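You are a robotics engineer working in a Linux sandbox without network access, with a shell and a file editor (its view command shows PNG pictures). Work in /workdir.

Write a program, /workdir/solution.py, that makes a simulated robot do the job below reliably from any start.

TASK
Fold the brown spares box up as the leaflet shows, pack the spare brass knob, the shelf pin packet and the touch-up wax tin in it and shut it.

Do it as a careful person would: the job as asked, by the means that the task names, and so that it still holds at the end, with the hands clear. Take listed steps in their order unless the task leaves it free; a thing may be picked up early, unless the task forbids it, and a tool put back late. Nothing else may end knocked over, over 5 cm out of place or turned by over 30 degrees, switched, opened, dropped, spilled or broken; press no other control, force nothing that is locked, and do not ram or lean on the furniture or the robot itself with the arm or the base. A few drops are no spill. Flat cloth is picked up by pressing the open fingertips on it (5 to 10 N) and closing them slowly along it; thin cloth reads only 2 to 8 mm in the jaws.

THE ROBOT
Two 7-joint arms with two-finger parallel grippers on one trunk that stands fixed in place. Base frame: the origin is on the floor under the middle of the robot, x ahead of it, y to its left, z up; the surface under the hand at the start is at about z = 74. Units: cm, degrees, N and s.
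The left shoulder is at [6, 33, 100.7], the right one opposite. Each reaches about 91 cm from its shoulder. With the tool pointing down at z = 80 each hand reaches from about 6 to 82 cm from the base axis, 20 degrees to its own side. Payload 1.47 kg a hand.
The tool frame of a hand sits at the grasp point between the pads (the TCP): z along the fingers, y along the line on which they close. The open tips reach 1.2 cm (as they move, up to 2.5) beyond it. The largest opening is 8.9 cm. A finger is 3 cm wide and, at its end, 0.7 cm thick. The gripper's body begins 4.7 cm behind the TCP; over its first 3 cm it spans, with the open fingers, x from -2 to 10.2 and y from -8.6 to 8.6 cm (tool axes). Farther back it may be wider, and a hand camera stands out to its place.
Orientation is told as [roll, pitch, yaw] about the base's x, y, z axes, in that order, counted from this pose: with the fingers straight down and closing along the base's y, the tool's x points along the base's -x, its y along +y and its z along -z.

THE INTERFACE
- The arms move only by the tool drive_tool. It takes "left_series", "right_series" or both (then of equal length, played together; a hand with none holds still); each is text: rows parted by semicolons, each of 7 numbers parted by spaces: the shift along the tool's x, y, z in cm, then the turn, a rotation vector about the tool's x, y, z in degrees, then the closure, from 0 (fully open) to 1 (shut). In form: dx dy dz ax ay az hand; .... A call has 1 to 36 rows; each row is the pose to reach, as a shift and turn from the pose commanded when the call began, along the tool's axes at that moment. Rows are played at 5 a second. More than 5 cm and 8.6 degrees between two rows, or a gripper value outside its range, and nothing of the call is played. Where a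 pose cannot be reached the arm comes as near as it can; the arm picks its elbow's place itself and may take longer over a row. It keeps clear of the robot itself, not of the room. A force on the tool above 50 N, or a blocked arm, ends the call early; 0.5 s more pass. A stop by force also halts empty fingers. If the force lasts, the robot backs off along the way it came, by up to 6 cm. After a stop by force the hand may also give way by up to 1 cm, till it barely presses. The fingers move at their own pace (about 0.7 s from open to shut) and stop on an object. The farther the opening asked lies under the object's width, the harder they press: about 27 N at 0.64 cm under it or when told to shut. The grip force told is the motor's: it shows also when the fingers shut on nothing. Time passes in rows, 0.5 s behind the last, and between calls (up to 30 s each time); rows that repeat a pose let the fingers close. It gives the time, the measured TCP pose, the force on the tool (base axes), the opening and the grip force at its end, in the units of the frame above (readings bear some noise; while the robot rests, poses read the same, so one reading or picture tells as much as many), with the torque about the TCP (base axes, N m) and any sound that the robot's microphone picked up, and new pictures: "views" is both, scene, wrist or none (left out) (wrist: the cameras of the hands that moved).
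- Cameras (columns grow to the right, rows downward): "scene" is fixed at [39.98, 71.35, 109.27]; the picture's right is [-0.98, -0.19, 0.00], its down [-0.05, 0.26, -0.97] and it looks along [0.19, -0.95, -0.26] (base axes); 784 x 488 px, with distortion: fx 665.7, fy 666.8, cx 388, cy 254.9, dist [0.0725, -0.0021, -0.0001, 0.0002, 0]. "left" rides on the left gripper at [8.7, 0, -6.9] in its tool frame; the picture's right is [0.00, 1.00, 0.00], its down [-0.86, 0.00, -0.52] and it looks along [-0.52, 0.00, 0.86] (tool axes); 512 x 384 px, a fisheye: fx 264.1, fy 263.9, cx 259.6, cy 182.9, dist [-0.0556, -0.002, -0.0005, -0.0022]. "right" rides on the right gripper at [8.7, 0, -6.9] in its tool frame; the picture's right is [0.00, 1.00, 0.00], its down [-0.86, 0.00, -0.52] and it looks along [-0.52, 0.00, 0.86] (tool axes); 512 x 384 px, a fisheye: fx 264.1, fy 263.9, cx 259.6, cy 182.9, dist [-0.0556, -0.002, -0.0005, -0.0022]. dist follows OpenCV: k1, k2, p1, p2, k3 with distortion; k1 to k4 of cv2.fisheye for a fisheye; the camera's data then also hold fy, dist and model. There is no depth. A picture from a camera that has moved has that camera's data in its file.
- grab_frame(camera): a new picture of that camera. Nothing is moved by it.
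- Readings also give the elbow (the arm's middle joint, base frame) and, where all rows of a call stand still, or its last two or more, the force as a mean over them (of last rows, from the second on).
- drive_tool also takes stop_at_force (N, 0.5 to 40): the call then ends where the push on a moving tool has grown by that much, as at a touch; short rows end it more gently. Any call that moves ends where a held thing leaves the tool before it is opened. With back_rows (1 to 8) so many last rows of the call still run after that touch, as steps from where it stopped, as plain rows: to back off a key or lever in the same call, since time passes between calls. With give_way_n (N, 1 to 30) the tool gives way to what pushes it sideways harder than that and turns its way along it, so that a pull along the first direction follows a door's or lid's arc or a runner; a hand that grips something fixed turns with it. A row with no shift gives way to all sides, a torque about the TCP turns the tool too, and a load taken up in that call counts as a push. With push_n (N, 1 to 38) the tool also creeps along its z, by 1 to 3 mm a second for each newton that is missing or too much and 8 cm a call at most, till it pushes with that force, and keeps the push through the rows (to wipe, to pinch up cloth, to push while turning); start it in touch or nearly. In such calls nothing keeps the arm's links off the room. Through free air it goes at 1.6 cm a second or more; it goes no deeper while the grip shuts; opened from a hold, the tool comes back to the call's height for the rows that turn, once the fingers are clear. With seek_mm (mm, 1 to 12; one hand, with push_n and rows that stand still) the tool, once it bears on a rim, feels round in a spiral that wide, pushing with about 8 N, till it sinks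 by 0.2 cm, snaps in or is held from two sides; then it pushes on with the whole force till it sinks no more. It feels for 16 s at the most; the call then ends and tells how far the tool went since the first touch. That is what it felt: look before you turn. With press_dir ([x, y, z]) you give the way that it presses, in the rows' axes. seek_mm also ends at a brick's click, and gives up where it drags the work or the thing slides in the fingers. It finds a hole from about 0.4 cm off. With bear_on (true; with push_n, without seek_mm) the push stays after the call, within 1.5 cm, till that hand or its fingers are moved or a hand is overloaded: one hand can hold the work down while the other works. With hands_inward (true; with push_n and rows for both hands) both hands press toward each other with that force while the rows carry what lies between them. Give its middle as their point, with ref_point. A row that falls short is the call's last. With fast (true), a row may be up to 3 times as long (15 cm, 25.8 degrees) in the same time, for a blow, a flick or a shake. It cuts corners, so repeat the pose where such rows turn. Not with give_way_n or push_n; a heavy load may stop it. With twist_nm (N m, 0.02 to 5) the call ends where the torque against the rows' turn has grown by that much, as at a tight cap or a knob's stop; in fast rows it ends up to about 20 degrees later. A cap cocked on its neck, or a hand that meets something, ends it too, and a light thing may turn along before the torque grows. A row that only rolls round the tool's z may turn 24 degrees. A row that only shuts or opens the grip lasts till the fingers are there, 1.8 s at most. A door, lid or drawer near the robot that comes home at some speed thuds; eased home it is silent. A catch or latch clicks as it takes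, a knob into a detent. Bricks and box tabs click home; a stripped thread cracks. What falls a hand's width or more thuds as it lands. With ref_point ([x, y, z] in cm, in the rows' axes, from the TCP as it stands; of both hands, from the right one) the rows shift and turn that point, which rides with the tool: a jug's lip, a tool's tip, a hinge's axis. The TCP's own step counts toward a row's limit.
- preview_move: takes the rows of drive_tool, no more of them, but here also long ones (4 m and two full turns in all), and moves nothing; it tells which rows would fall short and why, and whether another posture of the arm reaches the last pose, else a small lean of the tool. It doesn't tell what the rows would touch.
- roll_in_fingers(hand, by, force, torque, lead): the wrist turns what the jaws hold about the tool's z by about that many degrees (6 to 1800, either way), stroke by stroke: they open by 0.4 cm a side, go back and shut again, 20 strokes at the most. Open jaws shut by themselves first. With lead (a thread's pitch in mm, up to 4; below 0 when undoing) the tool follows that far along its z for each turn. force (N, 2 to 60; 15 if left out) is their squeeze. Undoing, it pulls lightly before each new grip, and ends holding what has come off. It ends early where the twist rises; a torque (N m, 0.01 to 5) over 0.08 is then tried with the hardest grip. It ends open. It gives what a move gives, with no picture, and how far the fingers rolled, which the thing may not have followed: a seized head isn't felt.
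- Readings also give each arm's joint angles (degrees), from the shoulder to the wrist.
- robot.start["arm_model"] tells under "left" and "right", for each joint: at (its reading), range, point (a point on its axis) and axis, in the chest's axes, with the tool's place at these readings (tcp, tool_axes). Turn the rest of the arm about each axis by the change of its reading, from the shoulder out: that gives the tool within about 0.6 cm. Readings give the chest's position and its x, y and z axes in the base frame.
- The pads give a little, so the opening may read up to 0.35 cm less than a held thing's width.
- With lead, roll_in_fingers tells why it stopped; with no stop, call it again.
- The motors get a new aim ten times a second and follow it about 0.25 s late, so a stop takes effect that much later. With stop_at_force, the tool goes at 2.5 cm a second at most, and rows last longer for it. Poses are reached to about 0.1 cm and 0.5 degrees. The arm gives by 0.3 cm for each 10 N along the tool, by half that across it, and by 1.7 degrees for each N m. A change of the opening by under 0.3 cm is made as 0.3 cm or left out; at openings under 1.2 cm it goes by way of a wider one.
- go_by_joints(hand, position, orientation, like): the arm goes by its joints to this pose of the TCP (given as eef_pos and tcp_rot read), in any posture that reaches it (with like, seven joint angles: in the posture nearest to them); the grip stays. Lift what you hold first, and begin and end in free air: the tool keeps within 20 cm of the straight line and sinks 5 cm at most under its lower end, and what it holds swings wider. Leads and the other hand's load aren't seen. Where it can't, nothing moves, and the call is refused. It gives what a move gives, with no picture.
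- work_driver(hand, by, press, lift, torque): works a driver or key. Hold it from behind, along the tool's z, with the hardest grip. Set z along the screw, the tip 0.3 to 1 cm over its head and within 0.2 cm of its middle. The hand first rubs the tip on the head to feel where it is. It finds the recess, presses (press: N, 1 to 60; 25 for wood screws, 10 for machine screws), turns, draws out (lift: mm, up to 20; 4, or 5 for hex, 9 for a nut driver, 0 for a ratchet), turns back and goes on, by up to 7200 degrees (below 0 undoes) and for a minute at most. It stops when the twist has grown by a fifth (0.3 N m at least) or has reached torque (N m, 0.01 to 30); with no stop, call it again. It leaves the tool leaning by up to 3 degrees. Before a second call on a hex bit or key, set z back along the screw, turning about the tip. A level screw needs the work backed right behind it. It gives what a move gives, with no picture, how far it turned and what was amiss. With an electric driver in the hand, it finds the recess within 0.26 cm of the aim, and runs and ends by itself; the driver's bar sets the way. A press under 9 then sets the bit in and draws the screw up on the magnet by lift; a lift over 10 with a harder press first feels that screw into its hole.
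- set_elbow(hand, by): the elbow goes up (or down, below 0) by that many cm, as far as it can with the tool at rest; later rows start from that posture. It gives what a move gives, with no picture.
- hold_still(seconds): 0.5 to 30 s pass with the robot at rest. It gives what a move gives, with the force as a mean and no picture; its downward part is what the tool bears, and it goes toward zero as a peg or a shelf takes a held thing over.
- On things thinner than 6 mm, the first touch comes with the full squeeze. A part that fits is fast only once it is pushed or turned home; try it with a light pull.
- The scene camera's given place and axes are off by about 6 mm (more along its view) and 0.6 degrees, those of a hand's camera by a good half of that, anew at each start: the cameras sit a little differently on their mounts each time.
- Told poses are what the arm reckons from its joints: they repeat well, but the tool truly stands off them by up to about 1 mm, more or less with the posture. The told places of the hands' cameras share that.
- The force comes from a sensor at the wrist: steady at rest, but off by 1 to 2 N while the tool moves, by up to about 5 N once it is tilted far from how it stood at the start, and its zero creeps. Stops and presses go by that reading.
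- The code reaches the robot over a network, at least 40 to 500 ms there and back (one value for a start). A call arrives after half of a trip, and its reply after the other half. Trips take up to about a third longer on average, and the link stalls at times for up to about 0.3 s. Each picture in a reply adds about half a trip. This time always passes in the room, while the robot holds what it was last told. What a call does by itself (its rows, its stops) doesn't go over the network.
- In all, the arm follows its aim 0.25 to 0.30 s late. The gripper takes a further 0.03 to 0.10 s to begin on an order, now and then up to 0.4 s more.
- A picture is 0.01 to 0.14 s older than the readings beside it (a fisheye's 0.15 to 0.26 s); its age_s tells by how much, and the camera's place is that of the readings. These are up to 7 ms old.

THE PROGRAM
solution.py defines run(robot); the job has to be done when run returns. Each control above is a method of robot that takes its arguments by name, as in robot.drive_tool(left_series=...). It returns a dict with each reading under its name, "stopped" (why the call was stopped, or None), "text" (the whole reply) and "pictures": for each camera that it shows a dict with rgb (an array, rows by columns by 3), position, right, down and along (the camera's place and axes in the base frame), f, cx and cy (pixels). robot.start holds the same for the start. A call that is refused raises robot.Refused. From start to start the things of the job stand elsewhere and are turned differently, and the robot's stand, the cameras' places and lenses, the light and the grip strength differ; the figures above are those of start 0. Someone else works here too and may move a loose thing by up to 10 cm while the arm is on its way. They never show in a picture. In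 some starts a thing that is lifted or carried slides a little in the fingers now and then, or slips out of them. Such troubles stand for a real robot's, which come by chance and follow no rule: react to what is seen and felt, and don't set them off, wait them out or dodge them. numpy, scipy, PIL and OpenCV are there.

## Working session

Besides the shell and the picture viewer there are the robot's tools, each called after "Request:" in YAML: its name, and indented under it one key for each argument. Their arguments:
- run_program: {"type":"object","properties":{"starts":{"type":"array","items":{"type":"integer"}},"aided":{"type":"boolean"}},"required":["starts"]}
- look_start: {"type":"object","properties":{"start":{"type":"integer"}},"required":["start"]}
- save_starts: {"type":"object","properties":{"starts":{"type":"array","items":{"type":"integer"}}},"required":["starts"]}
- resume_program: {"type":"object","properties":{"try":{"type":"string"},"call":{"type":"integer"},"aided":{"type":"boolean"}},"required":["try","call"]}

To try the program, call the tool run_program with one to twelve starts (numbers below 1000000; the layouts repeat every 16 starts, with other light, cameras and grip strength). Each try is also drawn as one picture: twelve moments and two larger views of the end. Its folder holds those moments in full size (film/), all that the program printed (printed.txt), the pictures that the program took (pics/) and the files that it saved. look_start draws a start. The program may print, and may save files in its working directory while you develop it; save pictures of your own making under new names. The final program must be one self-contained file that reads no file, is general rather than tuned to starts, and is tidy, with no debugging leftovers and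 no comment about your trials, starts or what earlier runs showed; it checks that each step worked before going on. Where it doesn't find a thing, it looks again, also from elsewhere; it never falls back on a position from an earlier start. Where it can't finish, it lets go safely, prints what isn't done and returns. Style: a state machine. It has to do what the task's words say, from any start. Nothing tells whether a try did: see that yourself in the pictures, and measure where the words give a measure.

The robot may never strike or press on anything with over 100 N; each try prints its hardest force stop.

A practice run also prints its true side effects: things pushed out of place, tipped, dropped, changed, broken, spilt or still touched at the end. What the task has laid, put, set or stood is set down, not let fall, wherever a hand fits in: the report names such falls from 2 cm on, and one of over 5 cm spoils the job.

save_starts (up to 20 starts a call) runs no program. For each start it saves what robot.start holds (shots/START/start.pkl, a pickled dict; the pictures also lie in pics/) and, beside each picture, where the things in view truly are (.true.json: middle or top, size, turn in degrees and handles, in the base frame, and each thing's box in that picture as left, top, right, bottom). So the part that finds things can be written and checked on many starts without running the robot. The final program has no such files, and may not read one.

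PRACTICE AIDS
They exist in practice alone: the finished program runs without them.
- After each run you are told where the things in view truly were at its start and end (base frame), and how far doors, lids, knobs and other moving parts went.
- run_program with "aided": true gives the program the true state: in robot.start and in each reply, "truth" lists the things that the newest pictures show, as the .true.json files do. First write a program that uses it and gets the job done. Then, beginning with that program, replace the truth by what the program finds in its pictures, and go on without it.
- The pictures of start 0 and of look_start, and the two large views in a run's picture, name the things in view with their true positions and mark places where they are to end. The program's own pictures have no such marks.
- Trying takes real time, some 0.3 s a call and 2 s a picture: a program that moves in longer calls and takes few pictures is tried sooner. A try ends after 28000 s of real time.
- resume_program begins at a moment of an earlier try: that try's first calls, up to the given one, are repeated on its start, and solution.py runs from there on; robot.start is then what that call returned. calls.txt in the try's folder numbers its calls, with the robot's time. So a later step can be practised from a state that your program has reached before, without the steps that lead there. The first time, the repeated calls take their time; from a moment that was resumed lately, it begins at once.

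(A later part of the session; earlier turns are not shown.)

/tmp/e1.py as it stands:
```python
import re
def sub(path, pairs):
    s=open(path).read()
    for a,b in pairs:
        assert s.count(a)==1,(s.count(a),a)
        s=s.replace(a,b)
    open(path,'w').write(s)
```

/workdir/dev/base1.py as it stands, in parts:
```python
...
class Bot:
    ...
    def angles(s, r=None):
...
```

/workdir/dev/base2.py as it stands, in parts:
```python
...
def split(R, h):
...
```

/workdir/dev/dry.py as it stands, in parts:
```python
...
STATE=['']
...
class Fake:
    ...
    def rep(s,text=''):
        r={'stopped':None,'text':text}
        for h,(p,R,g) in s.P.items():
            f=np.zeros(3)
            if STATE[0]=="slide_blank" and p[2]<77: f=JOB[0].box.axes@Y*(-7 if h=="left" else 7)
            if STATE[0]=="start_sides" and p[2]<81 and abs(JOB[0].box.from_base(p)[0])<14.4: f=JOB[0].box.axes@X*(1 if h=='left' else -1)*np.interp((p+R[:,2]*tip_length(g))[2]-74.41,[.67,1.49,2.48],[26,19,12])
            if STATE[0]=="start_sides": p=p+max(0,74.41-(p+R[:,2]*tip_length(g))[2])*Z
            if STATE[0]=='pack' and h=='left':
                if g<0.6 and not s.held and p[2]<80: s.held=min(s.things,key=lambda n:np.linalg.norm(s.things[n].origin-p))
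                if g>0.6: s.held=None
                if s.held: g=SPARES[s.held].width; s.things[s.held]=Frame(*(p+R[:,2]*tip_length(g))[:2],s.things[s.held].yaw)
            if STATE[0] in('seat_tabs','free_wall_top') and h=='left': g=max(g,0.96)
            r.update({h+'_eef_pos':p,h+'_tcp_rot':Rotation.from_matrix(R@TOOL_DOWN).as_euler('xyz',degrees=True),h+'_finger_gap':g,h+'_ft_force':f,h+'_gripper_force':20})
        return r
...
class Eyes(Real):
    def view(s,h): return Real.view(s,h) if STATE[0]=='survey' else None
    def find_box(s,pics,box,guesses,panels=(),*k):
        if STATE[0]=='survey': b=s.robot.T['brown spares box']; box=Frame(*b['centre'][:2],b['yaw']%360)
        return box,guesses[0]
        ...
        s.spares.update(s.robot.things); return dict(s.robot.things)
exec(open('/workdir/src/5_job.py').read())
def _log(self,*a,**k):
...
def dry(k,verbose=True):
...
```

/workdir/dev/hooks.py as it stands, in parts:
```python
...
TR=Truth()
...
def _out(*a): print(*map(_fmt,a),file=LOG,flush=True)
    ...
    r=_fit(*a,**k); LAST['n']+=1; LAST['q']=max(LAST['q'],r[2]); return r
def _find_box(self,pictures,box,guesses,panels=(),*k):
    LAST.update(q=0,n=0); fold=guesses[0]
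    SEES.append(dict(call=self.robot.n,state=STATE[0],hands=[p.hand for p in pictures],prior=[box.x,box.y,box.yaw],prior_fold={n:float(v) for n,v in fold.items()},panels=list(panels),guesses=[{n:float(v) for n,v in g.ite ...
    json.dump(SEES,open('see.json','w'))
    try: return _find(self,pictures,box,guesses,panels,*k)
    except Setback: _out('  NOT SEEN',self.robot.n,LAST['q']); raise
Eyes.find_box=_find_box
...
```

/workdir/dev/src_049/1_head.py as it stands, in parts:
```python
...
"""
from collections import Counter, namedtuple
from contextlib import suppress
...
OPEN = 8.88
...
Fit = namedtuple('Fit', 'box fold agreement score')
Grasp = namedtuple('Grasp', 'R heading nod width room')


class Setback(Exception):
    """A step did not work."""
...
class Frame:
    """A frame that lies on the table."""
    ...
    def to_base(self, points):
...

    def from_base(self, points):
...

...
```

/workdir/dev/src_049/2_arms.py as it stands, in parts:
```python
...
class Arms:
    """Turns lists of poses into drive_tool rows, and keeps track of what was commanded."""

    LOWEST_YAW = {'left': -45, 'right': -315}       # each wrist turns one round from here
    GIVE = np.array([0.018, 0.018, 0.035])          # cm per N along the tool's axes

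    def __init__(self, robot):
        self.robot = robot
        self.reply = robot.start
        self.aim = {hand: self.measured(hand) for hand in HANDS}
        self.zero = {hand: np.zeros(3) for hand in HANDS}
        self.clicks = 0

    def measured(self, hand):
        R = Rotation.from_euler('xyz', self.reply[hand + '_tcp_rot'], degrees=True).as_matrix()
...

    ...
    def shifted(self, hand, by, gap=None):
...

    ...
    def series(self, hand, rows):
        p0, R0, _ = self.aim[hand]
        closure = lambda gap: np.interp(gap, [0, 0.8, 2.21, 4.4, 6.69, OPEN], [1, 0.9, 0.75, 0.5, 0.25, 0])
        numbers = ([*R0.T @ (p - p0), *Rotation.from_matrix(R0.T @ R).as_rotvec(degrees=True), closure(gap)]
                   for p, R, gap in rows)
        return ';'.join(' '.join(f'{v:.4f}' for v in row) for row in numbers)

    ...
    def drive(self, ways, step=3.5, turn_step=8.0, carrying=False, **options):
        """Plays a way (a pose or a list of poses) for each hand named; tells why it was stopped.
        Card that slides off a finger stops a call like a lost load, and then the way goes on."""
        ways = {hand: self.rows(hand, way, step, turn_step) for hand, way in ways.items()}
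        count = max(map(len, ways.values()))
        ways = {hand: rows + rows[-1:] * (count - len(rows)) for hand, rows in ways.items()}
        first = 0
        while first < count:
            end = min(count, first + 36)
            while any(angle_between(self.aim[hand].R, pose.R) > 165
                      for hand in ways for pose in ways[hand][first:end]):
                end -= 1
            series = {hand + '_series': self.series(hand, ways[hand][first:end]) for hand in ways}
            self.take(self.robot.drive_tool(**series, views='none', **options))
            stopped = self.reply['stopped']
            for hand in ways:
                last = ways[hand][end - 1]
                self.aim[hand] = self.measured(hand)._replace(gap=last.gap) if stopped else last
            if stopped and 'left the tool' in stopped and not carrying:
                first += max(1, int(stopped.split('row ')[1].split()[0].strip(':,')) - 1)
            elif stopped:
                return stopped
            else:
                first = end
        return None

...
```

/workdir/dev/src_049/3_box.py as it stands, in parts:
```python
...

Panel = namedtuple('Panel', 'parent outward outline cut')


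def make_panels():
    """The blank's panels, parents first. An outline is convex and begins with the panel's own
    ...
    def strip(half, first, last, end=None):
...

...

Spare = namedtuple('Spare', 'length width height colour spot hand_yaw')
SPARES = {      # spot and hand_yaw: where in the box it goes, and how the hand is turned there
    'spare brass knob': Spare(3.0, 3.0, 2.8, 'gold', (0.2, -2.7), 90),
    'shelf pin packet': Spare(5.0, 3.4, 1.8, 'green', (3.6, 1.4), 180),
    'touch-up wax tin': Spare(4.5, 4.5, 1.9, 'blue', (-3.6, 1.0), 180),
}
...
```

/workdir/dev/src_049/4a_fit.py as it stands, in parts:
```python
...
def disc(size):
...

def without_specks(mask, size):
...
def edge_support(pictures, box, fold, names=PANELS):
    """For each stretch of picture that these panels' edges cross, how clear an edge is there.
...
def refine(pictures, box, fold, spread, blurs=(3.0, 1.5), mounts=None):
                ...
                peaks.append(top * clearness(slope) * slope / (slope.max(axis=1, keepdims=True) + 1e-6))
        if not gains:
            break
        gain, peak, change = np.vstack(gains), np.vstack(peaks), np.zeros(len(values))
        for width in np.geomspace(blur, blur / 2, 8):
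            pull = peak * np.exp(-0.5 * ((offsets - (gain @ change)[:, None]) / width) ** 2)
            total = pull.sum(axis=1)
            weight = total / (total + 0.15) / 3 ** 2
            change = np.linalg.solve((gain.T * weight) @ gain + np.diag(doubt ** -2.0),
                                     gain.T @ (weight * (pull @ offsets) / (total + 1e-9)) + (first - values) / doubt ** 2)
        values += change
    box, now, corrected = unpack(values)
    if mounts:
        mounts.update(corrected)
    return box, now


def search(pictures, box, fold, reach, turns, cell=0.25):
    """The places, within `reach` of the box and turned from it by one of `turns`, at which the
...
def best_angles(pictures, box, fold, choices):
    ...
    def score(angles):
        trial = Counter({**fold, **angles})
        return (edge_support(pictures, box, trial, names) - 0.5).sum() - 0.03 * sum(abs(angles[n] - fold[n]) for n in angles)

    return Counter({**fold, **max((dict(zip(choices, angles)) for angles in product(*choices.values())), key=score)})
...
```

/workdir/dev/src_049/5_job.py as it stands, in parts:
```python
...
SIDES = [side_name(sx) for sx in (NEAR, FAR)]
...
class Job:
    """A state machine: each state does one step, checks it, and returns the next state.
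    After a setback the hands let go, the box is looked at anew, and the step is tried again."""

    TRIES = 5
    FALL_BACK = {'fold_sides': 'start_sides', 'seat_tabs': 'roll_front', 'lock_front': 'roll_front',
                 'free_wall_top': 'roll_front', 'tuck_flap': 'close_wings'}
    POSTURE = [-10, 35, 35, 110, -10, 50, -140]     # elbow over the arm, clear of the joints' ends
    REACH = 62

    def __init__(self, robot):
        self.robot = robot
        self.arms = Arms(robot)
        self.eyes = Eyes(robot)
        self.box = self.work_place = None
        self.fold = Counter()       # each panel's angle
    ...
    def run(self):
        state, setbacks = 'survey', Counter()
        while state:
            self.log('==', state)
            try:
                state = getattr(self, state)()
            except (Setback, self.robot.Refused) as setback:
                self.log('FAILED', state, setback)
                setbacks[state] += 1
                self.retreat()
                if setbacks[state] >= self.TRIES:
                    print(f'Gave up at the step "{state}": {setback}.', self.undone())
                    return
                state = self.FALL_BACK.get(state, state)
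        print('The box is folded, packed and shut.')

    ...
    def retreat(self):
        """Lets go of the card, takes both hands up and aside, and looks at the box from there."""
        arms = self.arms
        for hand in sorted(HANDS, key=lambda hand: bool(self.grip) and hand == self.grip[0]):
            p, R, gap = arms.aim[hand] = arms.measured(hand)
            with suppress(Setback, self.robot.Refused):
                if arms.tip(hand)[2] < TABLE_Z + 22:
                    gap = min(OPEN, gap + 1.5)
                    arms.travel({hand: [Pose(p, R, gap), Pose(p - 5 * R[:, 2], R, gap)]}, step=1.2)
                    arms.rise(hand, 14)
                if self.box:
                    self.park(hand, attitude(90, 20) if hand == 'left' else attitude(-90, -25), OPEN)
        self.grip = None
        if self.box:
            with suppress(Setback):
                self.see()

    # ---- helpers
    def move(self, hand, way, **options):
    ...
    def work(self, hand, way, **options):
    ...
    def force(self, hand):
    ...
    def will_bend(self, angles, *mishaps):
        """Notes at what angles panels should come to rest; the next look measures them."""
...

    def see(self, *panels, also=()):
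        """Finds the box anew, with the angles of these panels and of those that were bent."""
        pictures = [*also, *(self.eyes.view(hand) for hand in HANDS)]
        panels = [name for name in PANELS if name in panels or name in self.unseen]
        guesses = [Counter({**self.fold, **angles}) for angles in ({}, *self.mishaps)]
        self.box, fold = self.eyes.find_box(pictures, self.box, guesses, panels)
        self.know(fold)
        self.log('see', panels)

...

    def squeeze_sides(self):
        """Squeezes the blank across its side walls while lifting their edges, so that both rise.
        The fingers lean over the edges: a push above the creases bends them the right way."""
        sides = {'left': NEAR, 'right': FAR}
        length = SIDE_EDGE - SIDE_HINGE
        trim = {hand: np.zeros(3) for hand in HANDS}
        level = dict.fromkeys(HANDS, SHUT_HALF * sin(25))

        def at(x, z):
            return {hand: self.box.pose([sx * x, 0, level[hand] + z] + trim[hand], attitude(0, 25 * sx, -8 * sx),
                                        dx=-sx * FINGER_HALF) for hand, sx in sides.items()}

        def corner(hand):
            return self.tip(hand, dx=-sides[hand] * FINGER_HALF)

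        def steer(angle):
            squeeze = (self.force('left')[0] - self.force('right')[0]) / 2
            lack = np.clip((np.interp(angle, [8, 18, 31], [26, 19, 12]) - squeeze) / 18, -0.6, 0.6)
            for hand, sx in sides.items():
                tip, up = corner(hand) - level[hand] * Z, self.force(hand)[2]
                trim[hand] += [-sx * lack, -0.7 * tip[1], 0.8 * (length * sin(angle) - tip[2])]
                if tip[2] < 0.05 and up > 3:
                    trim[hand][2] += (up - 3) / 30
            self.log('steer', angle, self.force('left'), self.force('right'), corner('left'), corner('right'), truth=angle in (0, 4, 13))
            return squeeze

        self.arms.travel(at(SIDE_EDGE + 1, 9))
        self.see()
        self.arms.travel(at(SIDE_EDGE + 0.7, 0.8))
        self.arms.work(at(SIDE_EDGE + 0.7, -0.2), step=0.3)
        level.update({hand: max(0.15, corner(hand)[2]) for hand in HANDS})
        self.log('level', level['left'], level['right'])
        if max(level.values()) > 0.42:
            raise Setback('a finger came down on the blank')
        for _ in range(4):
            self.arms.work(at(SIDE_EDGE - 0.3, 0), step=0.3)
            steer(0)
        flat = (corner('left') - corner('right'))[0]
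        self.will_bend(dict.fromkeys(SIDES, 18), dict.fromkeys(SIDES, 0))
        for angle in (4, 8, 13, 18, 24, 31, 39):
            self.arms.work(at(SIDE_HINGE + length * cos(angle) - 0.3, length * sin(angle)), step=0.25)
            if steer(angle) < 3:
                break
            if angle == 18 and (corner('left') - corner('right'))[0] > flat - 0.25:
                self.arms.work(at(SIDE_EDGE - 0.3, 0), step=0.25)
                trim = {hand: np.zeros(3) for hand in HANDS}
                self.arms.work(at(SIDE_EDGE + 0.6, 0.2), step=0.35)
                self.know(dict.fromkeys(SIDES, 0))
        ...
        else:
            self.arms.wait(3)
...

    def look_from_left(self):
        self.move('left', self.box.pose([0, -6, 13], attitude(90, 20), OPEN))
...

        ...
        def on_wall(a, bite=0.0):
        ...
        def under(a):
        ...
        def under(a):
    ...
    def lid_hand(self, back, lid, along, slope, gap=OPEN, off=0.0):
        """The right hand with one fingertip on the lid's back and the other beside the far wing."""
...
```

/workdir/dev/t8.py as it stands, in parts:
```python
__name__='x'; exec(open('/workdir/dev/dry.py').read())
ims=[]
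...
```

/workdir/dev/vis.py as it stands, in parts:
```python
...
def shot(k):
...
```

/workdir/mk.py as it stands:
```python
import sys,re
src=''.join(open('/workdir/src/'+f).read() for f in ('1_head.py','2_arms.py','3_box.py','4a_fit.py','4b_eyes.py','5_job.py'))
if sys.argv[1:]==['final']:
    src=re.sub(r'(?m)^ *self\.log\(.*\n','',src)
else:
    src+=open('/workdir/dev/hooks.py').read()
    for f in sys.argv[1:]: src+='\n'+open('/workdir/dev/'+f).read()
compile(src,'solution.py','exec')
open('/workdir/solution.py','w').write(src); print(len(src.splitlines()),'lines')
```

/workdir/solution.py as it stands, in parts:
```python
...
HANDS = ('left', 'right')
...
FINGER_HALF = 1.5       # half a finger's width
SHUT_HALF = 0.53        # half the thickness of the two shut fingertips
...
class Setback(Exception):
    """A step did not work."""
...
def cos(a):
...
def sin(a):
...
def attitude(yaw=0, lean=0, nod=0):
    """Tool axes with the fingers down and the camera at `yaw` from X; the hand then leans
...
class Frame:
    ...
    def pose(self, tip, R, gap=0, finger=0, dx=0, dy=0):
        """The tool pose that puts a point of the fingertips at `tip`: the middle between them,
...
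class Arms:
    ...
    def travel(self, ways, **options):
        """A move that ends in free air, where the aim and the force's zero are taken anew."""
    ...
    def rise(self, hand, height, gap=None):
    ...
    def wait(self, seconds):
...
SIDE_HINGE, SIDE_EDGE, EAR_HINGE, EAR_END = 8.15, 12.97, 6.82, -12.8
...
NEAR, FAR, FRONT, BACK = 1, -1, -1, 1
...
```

```bash
cd /workdir && cat > /tmp/p3.py <<'EOF'
s=open('src/5_job.py').read()
a=s.index("    def squeeze_sides(self):"); b=s.index("    def look_from_left(self):")
new='''    def squeeze_sides(self):
        """Squeezes the blank across its side walls while lifting their edges, so that both rise."""
        sides = {'left': NEAR, 'right': FAR}
        length = SIDE_EDGE - SIDE_HINGE
        sag = {'left': 0.33, 'right': 0}        # the near hand sinks as it is pushed toward the robot
        trim = {hand: np.zeros(3) for hand in HANDS}
        level = dict.fromkeys(HANDS, SHUT_HALF * sin(25))

        def at(x, z, trimmed=False):
            return {hand: self.box.pose([sx * (x + FINGER_HALF), 0, level[hand] + z] + trimmed * trim[hand],
                                        attitude(0, 25 * sx)) for hand, sx in sides.items()}

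        def lift(angle):
            self.arms.work(at(SIDE_HINGE + length * cos(angle) - 0.3, length * sin(angle), True), step=0.25)
            squeeze = (self.force('left')[0] - self.force('right')[0]) / 2
            lack = np.clip((np.interp(angle, [8, 18, 31], [26, 19, 12]) - squeeze) / 18, -0.6, 0.6)
            for hand, sx in sides.items():
                tip, up = self.tip(hand) - level[hand] * Z, self.force(hand)[2]
                trim[hand] += [-sx * lack, -0.7 * tip[1], 0.8 * (length * sin(angle) - tip[2]) + sag[hand] * lack]
                if tip[2] < 0.05 and up > 3:
                    trim[hand][2] += (up - 3) / 30
            self.log('steer', angle, self.force('left'), self.force('right'), self.tip('left'), self.tip('right'))
            return squeeze > 3

        def span():
            return self.tip('left')[0] - self.tip('right')[0]

        self.arms.travel(at(SIDE_EDGE + 1, 9))
        self.see()
        self.arms.travel(at(SIDE_EDGE + 0.7, 0.8))
        self.arms.work(at(SIDE_EDGE + 0.7, -0.2), step=0.3)
        level.update({hand: max(0.15, self.tip(hand)[2]) for hand in HANDS})
        self.log('level', level['left'], level['right'])
        if max(level.values()) > 0.42:
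            raise Setback('a finger came down on the blank')
        for _ in range(4):
            lift(0)
        flat = span()
        if not all(map(lift, (4, 8, 13, 18))):
            raise Setback('the blank slipped from between the hands')
        bending = span() < flat - 0.25
        if bending:
            self.will_bend(dict.fromkeys(SIDES, 18), dict.fromkeys(SIDES, 0))
            if all(map(lift, (24, 31, 39))):
                self.arms.wait(3)
        else:
            lift(0)
        self.arms.work(at(SIDE_EDGE + 0.6, 2.2 if bending else 0.2), step=0.35)
        self.arms.travel(at(SIDE_EDGE + 1, 13))

'''
open('src/5_job.py','w').write(s[:a]+new+s[b:])
exec(open('/tmp/e1.py').read())
sub('dev/dry.py',[("<14.4: f=","<14.6: f="),("[2]-74.41,","[2]-74.22,"),("74.41-(p","74.22-(p")])
EOF
python /tmp/p3.py && python dev/dry.py 2 0 9; python mk.py final; awk 'length>120' solution.py | wc -l; python -m pyflakes solution.py 2>&1 | head; which pycodestyle flake8 black pylint
```

```text
The box is folded, packed and shut.
2 edge 38.5 work (50 -6 185)  ['knob h290 n0 r0.9', 'packet h-67 n0 r1.9', 'tin h340 n0 r0.4']
The box is folded, packed and shut.
0 edge 43.0 work (52 -15 181) hiL:pack=63 ['knob h300 n0 r0.8', 'packet h-107 n0 r2.0', 'tin h340 n0 r0.6']
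The box is folded, packed and shut.
9 edge 48.5 work (58 -6 180) hiR:crease_wings=63 hiR:close_wings=63 ['knob h320 n0 r1.1', 'packet h-18 n12 r0.4', 'packet h-108 n0 r2.8', 'tin h340 n36 r0.7', 'tin h300 n0 r2.0']
1604 lines
16
python3.13: No module named pyflakeswhich: no pycodestyle in (/usr/local/sbin:/usr/local/bin:/usr/sbin:/usr/bin:/sbin:/bin)
which: no flake8 in (/usr/local/sbin:/usr/local/bin:/usr/sbin:/usr/bin:/sbin:/bin)
which: no black in (/usr/local/sbin:/usr/local/bin:/usr/sbin:/usr/bin:/sbin:/bin)
which: no pylint in (/usr/local/sbin:/usr/local/bin:/usr/sbin:/usr/bin:/sbin:/bin)
```

```bash
cd /workdir && awk 'length>120 {print FILENAME":"FNR": "length": "$0}' src/*.py | grep -v "self.log("
```

```text
src/3_box.py:99: 123:     x, y = (a.ravel() for a in np.meshgrid(*(np.linspace(-side / 2, side / 2, int(4 * side)) for side in (length, width))))
src/4a_fit.py:159: 127:         return Frame(*v[:3]), Counter({**fold, **dict(zip(names, v[3:]))}), dict(zip(hands, v[3 + len(names):].reshape(-1, 6)))
src/4a_fit.py:185: 123:                                      gain.T @ (weight * (pull @ offsets) / (total + 1e-9)) + (first - values) / doubt ** 2)
src/4a_fit.py:236: 125:         return (edge_support(pictures, box, trial, names) - 0.5).sum() - 0.03 * sum(abs(angles[n] - fold[n]) for n in angles)
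src/4b_eyes.py:73: 121:             mask = without_specks(cv2.morphologyEx((mask & (shade > 3.2)).astype(np.uint8), cv2.MORPH_CLOSE, disc(5)), 5)
src/5_job.py:227: 124:             for tip, yaw, lean in (([3, 2 - 4 * sign, 17], 180, 10), ([0, 2 - 3 * sign, 11], 90, 20), ([-1, 2, 12], 30, 0)):
src/5_job.py:336: 123:         self.work('left', [on_wall(rest), on_wall(rest, 0.35), on_wall(rest + 8, 0.35), on_wall(rest + 16, 0.2)], step=0.3)
src/5_job.py:415: 125:         stations = [(0, 0, 0, 5, 0), (0.5, 0.4, 0, 5, 15), (0.5, 0.4, 0, -5, 15), (0.6, 0.8, 8, -5, 0), (2.1, 0.8, 38, 0, 0)]
src/5_job.py:446: 121:         self.work('left', [under(a) for a in [*np.linspace(14, 17, 3), *np.linspace(22, 88, 10)]], step=0.7, turn_step=4)
src/5_job.py:604: 122:         self.work('right', [under(a) for a in [*np.linspace(6.3, 8, 6), *np.linspace(11, 98, 22)]], step=1.2, turn_step=4)
src/5_job.py:635: 123:         self.move('right', [at(a, 0) for a in np.linspace(98, 55, 7)] + [at(55, 3)] * 2 + [at(55, 3, 4), at(40, 3, 10, 0)])
src/5_job.py:653: 123:         self.move('right', [at(rest, a, 0) for a in np.linspace(92, 55, 7)] + [at(rest, 55, 3)] * 2 + [at(rest, 55, 3, 7)])
src/5_job.py:724: 127:         places += [Frame(*self.box.to_base([x, y, 0])[:2], 0) for x, y in ((0, -16), (0, -2), (12, -24), (-12, -28), (0, -40))]
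src/5_job.py:761: 135:         self.work('left', arms.shifted('left', (2.3 if list(SPARES)[0] in self.packed + [name] else 3.1) * Z), step=0.8, carrying=True)
src/5_job.py:837: 142:         self.work('right', [self.lid_hand(*station, 50) for station in np.linspace((back, lid, 11.8), (90, max(11, lid), 10.9), 8)], step=1.2)
src/5_job.py:875: 122:             return self.box.pose(on_flap + (0.15 - off) * R[:, 2], R, np.linalg.norm(span) - 0.2, finger, dy=0.1 * finger)
```

```bash
cd /workdir && cat runs/04[3-9]_*/log.txt | grep -o "stopped [^']*" | sed 's/[0-9]\+/N/g' | cut -c1-110 | sort | uniq -c | sort -rn | head -20
python - <<'EOF'
import re,glob
for f in sorted(glob.glob('/workdir/runs/04[459]_start*/log.txt')):
    L=open(f).read().split('\n'); last=None; st=''
    for l in L:
        if l.startswith('=='): st=l.split()[1]
        m=re.match(r'  see (\d+) \[([-\d.]+) ([-\d.]+) ([-\d]+)\]',l)
        if m:
            p=[float(v) for v in m.groups()[1:]]
            if last and st not in('slide_blank',) and (abs(p[0]-last[0])>1.6 or abs(p[1]-last[1])>1.6): print(f.split('/')[3],st,m.group(1),last,p)
            last=p
    found={}
    for l in L:
        m=re.match(r'(found|pick) (.*?) \[.*true \(([-\d.]+) ([-\d.]+)',l)
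        if m:
            p=(float(m.group(3)),float(m.group(4)))
            if m.group(1)=='pick' and m.group(2) in found and abs(p[0]-found[m.group(2)][0])+abs(p[1]-found[m.group(2)][1])>1: print('   moved',f.split('/')[3],m.group(2),found[m.group(2)],p)
            found[m.group(2)]=p
EOF
```

```text
     55 stopped in row N (left hand): the force on the tool changed by as much as was asked; the commanded pose now li
     52 stopped in row N (left hand): the held thing left the tool; the commanded pose is now the measured one
     18 stopped in row N (right hand): the held thing left the tool; the commanded pose is now the measured one
      4 stopped in row N (right hand): the force on the tool passed its limit at N N (the readings are from after the 
045_start34 start_sides 58 [49.7, -5.8, 187.0] [52.2, -5.8, 185.0]
049_start16 start_sides 58 [51.8, -14.8, 182.0] [49.1, -15.1, 185.0]
049_start16 start_sides 87 [49.2, -15.0, 184.0] [46.5, -15.3, 186.0]
049_start16 start_sides 129 [50.7, -14.8, 183.0] [47.9, -15.0, 184.0]
049_start16 start_sides 171 [51.4, -14.8, 181.0] [48.5, -15.0, 183.0]
049_start16 start_sides 200 [48.7, -14.9, 182.0] [45.9, -15.1, 183.0]
049_start39 start_sides 61 [51.6, -5.9, 184.0] [49.1, -6.1, 187.0]
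049_start39 start_sides 82 [49.2, -6.0, 187.0] [46.7, -6.5, 190.0]
   moved 049_start41 shelf pin packet (80.0, 26.9) (73.6, 29.3)
```

```bash
cd /workdir && cat > /tmp/p4.py <<'EOF'
exec(open('/tmp/e1.py').read())
sub('src/1_head.py',[
("from collections import","import re\nfrom collections import"),
("Grasp = namedtuple('Grasp', 'R heading nod width room')\n","Grasp = namedtuple('Grasp', 'R heading nod width room')\nPanel = namedtuple('Panel', 'parent outward outline cut')\nSpare = namedtuple('Spare', 'length width height colour spot hand_yaw')\n"),
])
sub('src/2_arms.py',[
("""        p0, R0, _ = self.aim[hand]
        closure = lambda gap: np.interp(gap, [0, 0.8, 2.21, 4.4, 6.69, OPEN], [1, 0.9, 0.75, 0.5, 0.25, 0])
        numbers = ([*R0.T @ (p - p0), *Rotation.from_matrix(R0.T @ R).as_rotvec(degrees=True), closure(gap)]
                   for p, R, gap in rows)
""","""        p0, R0, _ = self.aim[hand]
        numbers = ([*R0.T @ (p - p0), *Rotation.from_matrix(R0.T @ R).as_rotvec(degrees=True),
                    np.interp(gap, self.GAPS, self.CLOSURES)] for p, R, gap in rows)
"""),
("""# cm per N along the tool's axes
""","""# cm per N along the tool's axes
    GAPS, CLOSURES = (0, 0.8, 2.21, 4.4, 6.69, OPEN), (1, 0.9, 0.75, 0.5, 0.25, 0)
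"""),
("""                first += max(1, int(stopped.split('row ')[1].split()[0].strip(':,')) - 1)
""","""                row = re.search(r'row (\\d+)', stopped)
                first = first + max(1, int(row[1]) - 1) if row else end
"""),
])
sub('src/3_box.py',[
("""Panel = namedtuple('Panel', 'parent outward outline cut')


""",""),
("""Spare = namedtuple('Spare', 'length width height colour spot hand_yaw')
""",""),
("""    x, y = (a.ravel() for a in np.meshgrid(*(np.linspace(-side / 2, side / 2, int(4 * side)) for side in (length, width))))
""","""    grid = np.meshgrid(*(np.linspace(-side / 2, side / 2, int(4 * side)) for side in (length, width)))
    x, y = (part.ravel() for part in grid)
"""),
])
sub('src/4a_fit.py',[
("""        return Frame(*v[:3]), Counter({**fold, **dict(zip(names, v[3:]))}), dict(zip(hands, v[3 + len(names):].reshape(-1, 6)))
""","""        place, angles, corrections = np.split(v, [3, 3 + len(names)])
        return Frame(*place), Counter({**fold, **dict(zip(names, angles))}), dict(zip(hands, corrections.reshape(-1, 6)))
""".replace("        return Frame(*place), Counter({**fold, **dict(zip(names, angles))}), dict(zip(hands, corrections.reshape(-1, 6)))\n",
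"        return (Frame(*place), Counter({**fold, **dict(zip(names, angles))}),\n                dict(zip(hands, corrections.reshape(-1, 6))))\n")),
("""            change = np.linalg.solve((gain.T * weight) @ gain + np.diag(doubt ** -2.0),
                                     gain.T @ (weight * (pull @ offsets) / (total + 1e-9)) + (first - values) / doubt ** 2)
""","""            wanted = pull @ offsets / (total + 1e-9)
            change = np.linalg.solve((gain.T * weight) @ gain + np.diag(doubt ** -2.0),
                                     gain.T @ (weight * wanted) + (first - values) / doubt ** 2)
"""),
("""        trial = Counter({**fold, **angles})
        return (edge_support(pictures, box, trial, names) - 0.5).sum() - 0.03 * sum(abs(angles[n] - fold[n]) for n in angles)
""","""        support = edge_support(pictures, box, Counter({**fold, **angles}), names)
        return (support - 0.5).sum() - 0.03 * sum(abs(angles[name] - fold[name]) for name in angles)
"""),
])
sub('src/4b_eyes.py',[
("""            mask = without_specks(cv2.morphologyEx((mask & (shade > 3.2)).astype(np.uint8), cv2.MORPH_CLOSE, disc(5)), 5)
            for contour in cv2.findContours(mask, cv2.RETR_EXTERNAL, cv2.CHAIN_APPROX_SIMPLE)[0]:
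""","""            mask = cv2.morphologyEx((mask & (shade > 3.2)).astype(np.uint8), cv2.MORPH_CLOSE, disc(5))
            for contour in cv2.findContours(without_specks(mask, 5), cv2.RETR_EXTERNAL, cv2.CHAIN_APPROX_SIMPLE)[0]:
"""),
])
sub('src/5_job.py',[
("""                setbacks[state] += 1
                self.retreat()
                if setbacks[state] >= self.TRIES:
""","""                self.retreat()
                setbacks[state, len(self.packed)] += 1
                if setbacks[state, len(self.packed)] >= self.TRIES:
"""),
("""            for tip, yaw, lean in (([3, 2 - 4 * sign, 17], 180, 10), ([0, 2 - 3 * sign, 11], 90, 20), ([-1, 2, 12], 30, 0)):
""","""            stations = (([3, 2 - 4 * sign, 17], 180, 10), ([0, 2 - 3 * sign, 11], 90, 20), ([-1, 2, 12], 30, 0))
            for tip, yaw, lean in stations:
"""),
("""        self.work('left', [on_wall(rest), on_wall(rest, 0.35), on_wall(rest + 8, 0.35), on_wall(rest + 16, 0.2)], step=0.3)
""","""        self.work('left', [on_wall(rest + a, bite) for a, bite in ((0, 0), (0, 0.35), (8, 0.35), (16, 0.2))], step=0.3)
"""),
("""        stations = [(0, 0, 0, 5, 0), (0.5, 0.4, 0, 5, 15), (0.5, 0.4, 0, -5, 15), (0.6, 0.8, 8, -5, 0), (2.1, 0.8, 38, 0, 0)]
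""","""        stations = [(0, 0, 0, 5, 0), (0.5, 0.4, 0, 5, 15), (0.5, 0.4, 0, -5, 15),
                    (0.6, 0.8, 8, -5, 0), (2.1, 0.8, 38, 0, 0)]
"""),
("""        self.work('left', [under(a) for a in [*np.linspace(14, 17, 3), *np.linspace(22, 88, 10)]], step=0.7, turn_step=4)
""","""        angles = [*np.linspace(14, 17, 3), *np.linspace(22, 88, 10)]
        self.work('left', [under(a) for a in angles], step=0.7, turn_step=4)
"""),
("""        self.work('right', [under(a) for a in [*np.linspace(6.3, 8, 6), *np.linspace(11, 98, 22)]], step=1.2, turn_step=4)
""","""        angles = [*np.linspace(6.3, 8, 6), *np.linspace(11, 98, 22)]
        self.work('right', [under(a) for a in angles], step=1.2, turn_step=4)
"""),
("""        self.move('right', [at(a, 0) for a in np.linspace(98, 55, 7)] + [at(55, 3)] * 2 + [at(55, 3, 4), at(40, 3, 10, 0)])
""","""        self.move('right', [at(a, 0) for a in np.linspace(98, 55, 7)]
                  + [at(55, 3), at(55, 3), at(55, 3, 4), at(40, 3, 10, 0)])
"""),
("""        self.move('right', [at(rest, a, 0) for a in np.linspace(92, 55, 7)] + [at(rest, 55, 3)] * 2 + [at(rest, 55, 3, 7)])
""","""        self.move('right', [at(rest, a, 0) for a in np.linspace(92, 55, 7)]
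                  + [at(rest, 55, 3), at(rest, 55, 3), at(rest, 55, 3, 7)])
"""),
("""        places += [Frame(*self.box.to_base([x, y, 0])[:2], 0) for x, y in ((0, -16), (0, -2), (12, -24), (-12, -28), (0, -40))]
""","""        places += [Frame(*self.box.to_base([x, y, 0])[:2], 0)
                   for x, y in ((0, -16), (0, -2), (12, -24), (-12, -28), (0, -40))]
"""),
("""        self.work('left', arms.shifted('left', (2.3 if list(SPARES)[0] in self.packed + [name] else 3.1) * Z), step=0.8, carrying=True)
""","""        lift = 0.3 + max([2.0] + [SPARES[other].height for other in SPARES if other not in self.packed + [name]])
        self.work('left', arms.shifted('left', lift * Z), step=0.8, carrying=True)
"""),
("""        self.work('right', [self.lid_hand(*station, 50) for station in np.linspace((back, lid, 11.8), (90, max(11, lid), 10.9), 8)], step=1.2)
""","""        raising = np.linspace((back, lid, 11.8), (90, max(11, lid), 10.9), 8)
        self.work('right', [self.lid_hand(*station, 50) for station in raising], step=1.2)
"""),
("""            return self.box.pose(on_flap + (0.15 - off) * R[:, 2], R, np.linalg.norm(span) - 0.2, finger, dy=0.1 * finger)
""","""            gap = np.linalg.norm(span) - 0.2
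            return self.box.pose(on_flap + (0.15 - off) * R[:, 2], R, gap, finger, dy=0.1 * finger)
"""),
])
EOF
python /tmp/p4.py && python mk.py final && awk 'length>120' solution.py; python dev/dry.py 2 9 && python - <<'EOF'
import ast,collections
src=open('/workdir/solution.py').read(); t=ast.parse(src)
names=collections.Counter()
for n in ast.walk(t):
    if isinstance(n,ast.Name) and isinstance(n.ctx,ast.Load): names[n.id]+=1
    if isinstance(n,ast.Attribute) and isinstance(n.ctx,ast.Load): names[n.attr]+=1
    if isinstance(n,ast.Constant) and isinstance(n.value,str): names[n.value]+=1
for n in ast.walk(t):
    if isinstance(n,(ast.FunctionDef,ast.ClassDef)) and not names[n.name] and not n.name.startswith('__'): print('unused def',n.name)
    if isinstance(n,ast.Attribute) and isinstance(n.ctx,ast.Store) and not names[n.attr]: print('unused attr',n.attr)
    if isinstance(n,ast.FunctionDef):
        loads={m.id for m in ast.walk(n) if isinstance(m,ast.Name) and isinstance(m.ctx,ast.Load)}
        for m in ast.walk(n):
            if isinstance(m,ast.Name) and isinstance(m.ctx,ast.Store) and m.id not in loads and m.id!='_': print('unused local',n.name,m.id)
        for a in n.args.args:
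            if a.arg not in loads and a.arg!='self': print('unused arg',n.name,a.arg)
for n in t.body:
    if isinstance(n,ast.Assign):
        for m in ast.walk(n.targets[0]):
            if isinstance(m,ast.Name) and not names[m.id]: print('unused global',m.id)
EOF
```

```text
1618 lines
The box is folded, packed and shut.
2 edge 38.5 work (50 -6 185)  ['knob h290 n0 r0.9', 'packet h-67 n0 r1.9', 'tin h340 n0 r0.4']
The box is folded, packed and shut.
9 edge 48.5 work (58 -6 180) hiR:crease_wings=63 hiR:close_wings=63 ['knob h320 n0 r1.1', 'packet h-18 n12 r0.4', 'packet h-108 n0 r2.8', 'tin h340 n36 r0.7', 'tin h300 n0 r2.0']
unused local search score
unused local search score
```

```bash
cd /workdir && cat > /tmp/p5.py <<'EOF'
exec(open('/tmp/e1.py').read())
sub('src/5_job.py',[
("""    FALL_BACK = {'fold_sides': 'start_sides', 'seat_tabs': 'roll_front', 'lock_front': 'roll_front',
                 'free_wall_top': 'roll_front', 'tuck_flap': 'close_wings'}
""","""    FALL_BACK = {'slide_blank': 'survey', 'fold_sides': 'start_sides', 'seat_tabs': 'roll_front',
                 'lock_front': 'roll_front', 'free_wall_top': 'roll_front', 'tuck_flap': 'close_wings'}
"""),
("""            with suppress(Setback):
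                self.see()
""","""            with suppress(Setback):
                self.see(reach=18, turns=40)
"""),
("""    def see(self, *panels, also=()):
""","""    def see(self, *panels, also=(), **extent):
"""),
("self.eyes.find_box(pictures, self.box, guesses, panels)","self.eyes.find_box(pictures, self.box, guesses, panels, **extent)"),
])
sub('dev/hooks.py',[("def _find_box(self,pictures,box,guesses,panels=(),*k):","def _find_box(self,pictures,box,guesses,panels=(),*k,**kw):"),("guesses,panels,*k)\n","guesses,panels,*k,**kw)\n")])
sub('dev/dry.py',[("guesses,panels=(),*k):","guesses,panels=(),*k,**kw):")])
EOF
python /tmp/p5.py
python - <<'EOF'
__name__='x'
exec(open('/workdir/dev/vis.py').read())
C={k:shot(k)[1]['brown spares box']['centre'][:2] for k in range(16)}
open('/workdir/dev/faults.py','w').write('''
# ---- fault injection (development only)
CENTRES=%r
K,P,T=SPARES
PLAN={ # layout: (muted state, nth will_bend), (spare, where it is dropped), (state, offset)
 0:(('fold_sides',1),(K,-9.5),None),
 1:(('fold_front_ears',2),(P,-7.2),None),
 2:(('fold_back_ears',1),(T,-7.6),None),
 3:(('raise_front',1),(K,-5.2),None),
 4:(('raise_back',1),(P,-5.0),None),
 5:(('crease_wings',2),(T,-4.0),None),
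 6:(('crease_flap',1),(K,'lift'),None),
 7:(('close_wings',1),(P,-9.5),None),
 8:(('tuck_flap',1),(T,-19),None),
 9:(None,(K,-7.0),('slide_blank',(7,3,0))),
 10:(None,(P,0),('slide_blank',(-2,-8,0))),
 11:(None,(T,-6.5),('slide_blank',(0,6,10))),
}
F={'plan':None,'mute':False,'last':{},'count':Counter(),'dropped':False,'shifted':False,'name':None}
def plan():
    if F['plan'] is None:
        k=min(CENTRES,key=lambda k:np.hypot(CENTRES[k][0]-TR.box.x,CENTRES[k][1]-TR.box.y)); F['plan']=PLAN.get(k,(None,)*3); _out('FAULTS',k,str(F['plan']))
    return F['plan']
_will,_see,_drive,_press,_work,_pick,_survey=Job.will_bend,Job.see,Arms.drive,Arms.press,Job.work,Job.pick,Job.survey
def survey(self):
    r=_survey(self); plan(); return r
def will_bend(self,*a):
    _will(self,*a); F['count'][STATE[0]]+=1
    if plan()[0]==(STATE[0],F['count'][STATE[0]]): F['mute']=True; _out('FAULT: muted')
def drive(self,ways,**k):
    if not F['mute']: return _drive(self,ways,**k)
    for h,w in ways.items(): F['last'][h]=w if isinstance(w,Pose) else w[-1]
def press(self,*a,**k):
    if not F['mute']: return _press(self,*a,**k)
def see(self,*a,**k):
    if F['mute']:
        F['mute']=False
        self.arms.travel({h:w for h,w in F['last'].items() if STATE[0]!='close_wings' or h=='left'})
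    _see(self,*a,**k)
    o=plan()[2]
    if o and o[0]==STATE[0] and not F['shifted']:
        F['shifted']=True; self.box=Frame(*self.box.to_base([*o[1][:2],0])[:2],self.box.yaw+o[1][2]); _out('FAULT: shifted',self.box)
def pick(self,name):
    F['name']=name; return _pick(self,name)
def work(self,hand,way,**k):
    d=plan()[1]
    if k.get('carrying') and d and d[0]==F['name'] and not F['dropped'] and (d[1]=='lift')==isinstance(way,Pose):
        rows=self.arms.rows(hand,way,0.5,8)
        n=len(rows) if d[1]=='lift' else next((i+1 for i,r in enumerate(rows) if self.box.from_base(r.p)[1]>d[1]),None)
        if n:
            F['dropped']=True; _work(self,hand,rows[:n][::-4][::-1],**k); g=self.arms.measured(hand).gap
            _work(self,hand,[self.arms.shifted(hand,0*Z,x) for x in [g+1]*4+[0.4]*4])
            _out('FAULT: dropped',d[0],self.tip(hand)); raise Setback('a move was stopped: the held thing left the tool')
    return _work(self,hand,way,**k)
Job.will_bend,Job.see,Arms.drive,Arms.press,Job.work,Job.pick,Job.survey=will_bend,see,drive,press,work,pick,survey
''' % C)
EOF
python dev/dry.py 2 9 && python mk.py faults.py && head -5 dev/faults.py | cut -c1-400; rm -rf dev/src_050; cp -r src dev/src_050
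```

```text
The box is folded, packed and shut.
2 edge 38.5 work (50 -6 185)  ['knob h290 n0 r0.9', 'packet h-67 n0 r1.9', 'tin h340 n0 r0.4']
The box is folded, packed and shut.
9 edge 48.5 work (58 -6 180) hiR:crease_wings=63 hiR:close_wings=63 ['knob h320 n0 r1.1', 'packet h-18 n12 r0.4', 'packet h-108 n0 r2.8', 'tin h340 n36 r0.7', 'tin h300 n0 r2.0']
1781 lines

# ---- fault injection (development only)
CENTRES={0: [60.2, -16.4], 1: [45.5, -24.7], 2: [63.5, -9.5], 3: [57.3, -7.0], 4: [59.5, -12.4], 5: [53.1, 1.3], 6: [65.0, -4.3], 7: [64.2, -5.4], 8: [48.3, -14.8], 9: [64.3, -5.3], 10: [48.2, -5.3], 11: [52.0, -18.9], 12: [49.3, -12.8], 13: [54.3, -2.6], 14: [62.2, -2.1], 15: [58.6, -8.9]}
K,P,T=SPARES
PLAN={ # layout: (muted state, nth will_bend), (spare, where it is dropped), (state, offset)
```

```bash
cd /workdir && cat >> dev/faults.py <<'EOF'
_lift=Job.lift_edge
def lift_edge(self,*a):
    if not F['mute']: _lift(self,*a)
Job.lift_edge=lift_edge
EOF
python mk.py faults.py
```

```text
1785 lines
```

Request:
run_program:
  starts: [16,17,34,35,20,21,22,23,24,25,26,27]
  aided: true

```text
start 16: the program ran to its end; ended at 1048 s after 620 calls; force stops 1, the hardest at 50 N; side effects: none; picture: runs/050_start16/film.png
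truly, at the start (base frame, cm): brown spares box middle [60.2, -16.4, 74.1], turned 159.0 degrees; spare brass knob middle [55.8, 15.2, 75.8], turned -113.0 degrees; brown spares box inside top [60.2, -16.6, 74.3], turned 159.0 degrees; shelf pin packet middle [63.0, 12.1, 75.3], turned -107.0 degrees; touch-up wax tin middle [70.2, 9.1, 75.3], turned -113.0 degrees; brown spares box back wall middle [56.8, -25.4, 74.1], turned to -0.0 degrees (shut 90.0, open 0.0); brown spares box right back ear middle [47.0, -21.6, 74.1], turned to 0.0 degrees (shut 90.0, open 0.0); brown spares box lid middle [53.7, -33.9, 74.1], turned to -0.0 degrees (shut 90.0, open 0.0); brown spares box right lid wing middle [44.7, -30.8, 74.1], turned to 0.0 degrees (shut 90.0, open 0.0); brown spares box right side middle [50.3, -12.7, 74.1], turned to -0.0 degrees (shut 90.0, open 0.0); brown spares box left back ear middle [66.7, -29.0, 74.1], turned to 0.0 degrees (shut 90.0, open 0.0); brown spares box left lid wing middle [62.5, -37.5, 74.1], turned to 0.0 degrees (shut 90.0, open 0.0); brown spares box left side middle [70.1, -20.1, 74.1], turned to -0.0 degrees (shut 90.0, open 0.0); brown spares box lid flap middle [50.6, -41.9, 74.1], turned to 0.0 degrees (shut 90.0, open 0.0); brown spares box front wall middle [63.6, -7.5, 74.1], turned to -0.0 degrees (shut 90.0, open 0.0); brown spares box right front ear middle [53.8, -3.6, 74.1], turned to -0.0 degrees (shut 90.0, open 0.0)
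truly, at the end (base frame, cm): brown spares box middle [49.5, -21.0, 74.1], turned 176.0 degrees; brown spares box inside top [49.5, -21.2, 74.3], turned 176.0 degrees; brown spares box wall top middle [50.0, -14.2, 79.0], turned to 84.4 degrees (shut 90.0, open 0.0); brown spares box front wall middle [50.0, -13.8, 76.6], turned to 89.5 degrees (shut 90.0, open 0.0); brown spares box inner wall middle [50.0, -14.5, 76.6], turned to 96.1 degrees (shut 90.0, open 0.0); brown spares box lid flap middle [49.9, -14.9, 77.0], turned to 87.0 degrees (shut 90.0, open 0.0); spares dish middle [63.0, 12.1, 74.7], turned -113.0 degrees; brown spares box lid middle [49.4, -21.6, 79.0], turned to 91.5 degrees (shut 90.0, open 0.0); brown spares box right lid wing middle [41.7, -20.7, 77.2], turned to 87.8 degrees (shut 90.0, open 0.0); brown spares box left lid wing middle [57.2, -21.9, 77.2], turned to 87.9 degrees (shut 90.0, open 0.0); brown spares box left side middle [57.6, -21.6, 76.6], turned to 90.2 degrees (shut 90.0, open 0.0); brown spares box right side middle [41.3, -20.4, 76.6], turned to 90.0 degrees (shut 90.0, open 0.0); brown spares box back wall middle [48.9, -28.2, 76.6], turned to 88.4 degrees (shut 90.0, open 0.0); brown spares box right back ear middle [43.5, -27.4, 76.5], turned to 89.5 degrees (shut 90.0, open 0.0)
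truly, parts that move: brown spares box back wall turns from 90 (shut) to 0 (open) degrees: -0 at the start, -0.7 to 90.5 on the way, 88.4 at the end; brown spares box right back ear turns from 90 (shut) to 0 (open) degrees: 0 at the start, -12.5 to 152 on the way, 89.5 at the end; brown spares box lid turns from 90 (shut) to 0 (open) degrees: -0 at the start, -0.2 to 91.5 on the way, 91.5 at the end; brown spares box right lid wing turns from 90 (shut) to 0 (open) degrees: 0 at the start, 0 to 104.5 on the way, 87.8 at the end; brown spares box right side turns from 90 (shut) to 0 (open) degrees: -0 at the start, -0.7 to 142.4 on the way, 90 at the end; brown spares box left back ear turns from 90 (shut) to 0 (open) degrees: 0 at the start, -12.6 to 151 on the way, 89.5 at the end; brown spares box left lid wing turns from 90 (shut) to 0 (open) degrees: 0 at the start, 0 to 105.3 on the way, 87.9 at the end; brown spares box left side turns from 90 (shut) to 0 (open) degrees: -0 at the start, -0 to 142.4 on the way, 90.2 at the end
FAILED fold_sides the near side stands at 3 degrees call 70
FAILED start_sides a move was stopped: stopped in row 2 (right hand): the force on the tool passed its limit at 50 N (the readings are from after the stop); the commanded pose is now the measured one call 90
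FAILED free_wall_top the inner wall did not come flat to the front wall call 262
FAILED seat_tabs the inner wall did not come flat to the front wall call 297
FAILED pack a move was stopped: the held thing left the tool call 434
FAILED pack the fingers met something beside the spare brass knob call 517
The box is folded, packed and shut.

start 17: the program ran to its end; ended at 870 s after 546 calls; force stops 0; side effects: none; picture: runs/050_start17/film.png
truly, at the start (base frame, cm): brown spares box middle [45.5, -24.7, 74.1], turned -162.0 degrees; spare brass knob middle [49.7, 21.9, 75.8], turned -147.0 degrees; brown spares box inside top [45.6, -24.8, 74.3], turned -162.0 degrees; shelf pin packet middle [54.0, 15.3, 75.3], turned -141.0 degrees; touch-up wax tin middle [58.2, 8.8, 75.3], turned -147.0 degrees; brown spares box front wall middle [42.6, -15.5, 74.1], turned to -0.0 degrees (shut 90.0, open 0.0); brown spares box wall top middle [41.8, -12.9, 74.1], turned to -0.0 degrees (shut 90.0, open 0.0); brown spares box inner wall middle [41.0, -10.4, 74.1], turned to 0.0 degrees (shut 90.0, open 0.0); brown spares box left front ear middle [52.6, -12.2, 74.1], turned to -0.0 degrees (shut 90.0, open 0.0); brown spares box right front ear middle [32.5, -18.6, 74.1], turned to -0.0 degrees (shut 90.0, open 0.0); brown spares box left side middle [55.6, -21.4, 74.1], turned to -0.0 degrees (shut 90.0, open 0.0); brown spares box right side middle [35.5, -27.9, 74.1], turned to -0.0 degrees (shut 90.0, open 0.0); brown spares box back wall middle [48.5, -33.8, 74.1], turned to -0.0 degrees (shut 90.0, open 0.0); brown spares box left back ear middle [58.5, -30.5, 74.1], turned to 0.0 degrees (shut 90.0, open 0.0); brown spares box right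 back ear middle [38.4, -37.0, 74.1], turned to 0.0 degrees (shut 90.0, open 0.0); spares dish middle [54.0, 15.3, 74.7], turned -147.0 degrees
truly, at the end (base frame, cm): brown spares box middle [39.3, 4.6, 74.1], turned 1.0 degrees; spare brass knob middle [38.9, 1.4, 75.7], turned 3.0 degrees; brown spares box inside top [39.3, 4.7, 74.3], turned 1.0 degrees; shelf pin packet middle [42.7, -3.7, 75.7], turned -179.0 degrees; touch-up wax tin middle [36.3, 6.3, 75.2], turned 87.0 degrees; brown spares box right side middle [47.4, 4.7, 76.6], turned to 91.5 degrees (shut 90.0, open 0.0); brown spares box wall top middle [39.4, -2.3, 79.0], turned to 85.5 degrees (shut 90.0, open 0.0); brown spares box right front ear middle [44.6, -2.2, 76.5], turned to 89.6 degrees (shut 90.0, open 0.0); brown spares box right back ear middle [44.5, 11.5, 76.5], turned to 89.0 degrees (shut 90.0, open 0.0); brown spares box inner wall middle [39.4, -1.9, 76.6], turned to 93.6 degrees (shut 90.0, open 0.0); brown spares box front wall middle [39.4, -2.6, 76.6], turned to 89.4 degrees (shut 90.0, open 0.0); brown spares box right lid wing middle [47.7, 19.9, 82.9], turned to 52.0 degrees (shut 90.0, open 0.0); brown spares box back wall middle [39.1, 13.5, 75.7], turned to 40.6 degrees (shut 90.0, open 0.0); brown spares box left back ear middle [33.7, 11.3, 76.5], turned to 88.7 degrees (shut 90.0, open 0.0); brown spares box lid middle [38.9, 20.4, 81.6], turned to -0.2 degrees (shut 90.0, open 0.0); brown spares box left side middle [31.2, 4.4, 76.6], turned to 91.5 degrees (shut 90.0, open 0.0)
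truly, parts that move: brown spares box front wall turns from 90 (shut) to 0 (open) degrees: -0 at the start, -0 to 93.9 on the way, 89.4 at the end; brown spares box wall top turns from 90 (shut) to 0 (open) degrees: -0 at the start, -0 to 98.5 on the way, 85.5 at the end; brown spares box inner wall turns from 90 (shut) to 0 (open) degrees: 0 at the start, 0 to 104.1 on the way, 93.6 at the end; brown spares box left front ear turns from 90 (shut) to 0 (open) degrees: -0 at the start, -10.3 to 147.4 on the way, 89.6 at the end; brown spares box right front ear turns from 90 (shut) to 0 (open) degrees: -0 at the start, -11 to 147.4 on the way, 89.6 at the end; brown spares box left side turns from 90 (shut) to 0 (open) degrees: -0 at the start, -0 to 141.4 on the way, 91.5 at the end; brown spares box right side turns from 90 (shut) to 0 (open) degrees: -0 at the start, -0 to 141.7 on the way, 91.5 at the end; brown spares box back wall turns from 90 (shut) to 0 (open) degrees: -0 at the start, -0.6 to 90.5 on the way, 40.6 at the end
FAILED fold_front_ears the far front ear stands at -0 degrees call 94
FAILED pack a move was stopped: the held thing left the tool call 300
FAILED pack the fingers met something beside the shelf pin packet call 357
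FAILED pack the box was not found in the pictures call 408
FAILED pack the box was not found in the pictures call 478
FAILED pack the fingers met something beside the shelf pin packet call 497
FAILED pack the fingers met something beside the shelf pin packet call 538
Gave up at the step "pack": the fingers met something beside the shelf pin packet. Not done: pack the shelf pin packet, shut the lid.

start 34: the program ran to its end; ended at 806 s after 411 calls; force stops 0; side effects: none; picture: runs/050_start34/film.png
truly, at the start (base frame, cm): brown spares box middle [63.5, -9.5, 74.1], turned 149.0 degrees; spare brass knob middle [59.1, 26.1, 75.8], turned -73.0 degrees; brown spares box inside top [63.4, -9.6, 74.3], turned 149.0 degrees; shelf pin packet middle [66.5, 28.4, 75.3], turned -67.0 degrees; touch-up wax tin middle [74.0, 30.7, 75.3], turned -73.0 degrees; brown spares box right back ear middle [49.6, -12.3, 74.1], turned to 0.0 degrees (shut 90.0, open 0.0); brown spares box right lid wing middle [45.6, -20.9, 74.1], turned to 0.0 degrees (shut 90.0, open 0.0); brown spares box right side middle [54.4, -4.1, 74.1], turned to -0.0 degrees (shut 90.0, open 0.0); brown spares box back wall middle [58.6, -17.7, 74.1], turned to -0.0 degrees (shut 90.0, open 0.0); brown spares box lid middle [54.0, -25.5, 74.1], turned to 0.0 degrees (shut 90.0, open 0.0); brown spares box lid flap middle [49.6, -32.9, 74.1], turned to 0.0 degrees (shut 90.0, open 0.0); brown spares box right front ear middle [59.4, 4.3, 74.1], turned to -0.0 degrees (shut 90.0, open 0.0); brown spares box left lid wing middle [62.0, -30.6, 74.1], turned to 0.0 degrees (shut 90.0, open 0.0); brown spares box left back ear middle [67.7, -23.1, 74.1], turned to 0.0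 degrees (shut 90.0, open 0.0); brown spares box front wall middle [68.4, -1.2, 74.1], turned to -0.0 degrees (shut 90.0, open 0.0); brown spares box left side middle [72.6, -14.9, 74.1], turned to -0.0 degrees (shut 90.0, open 0.0)
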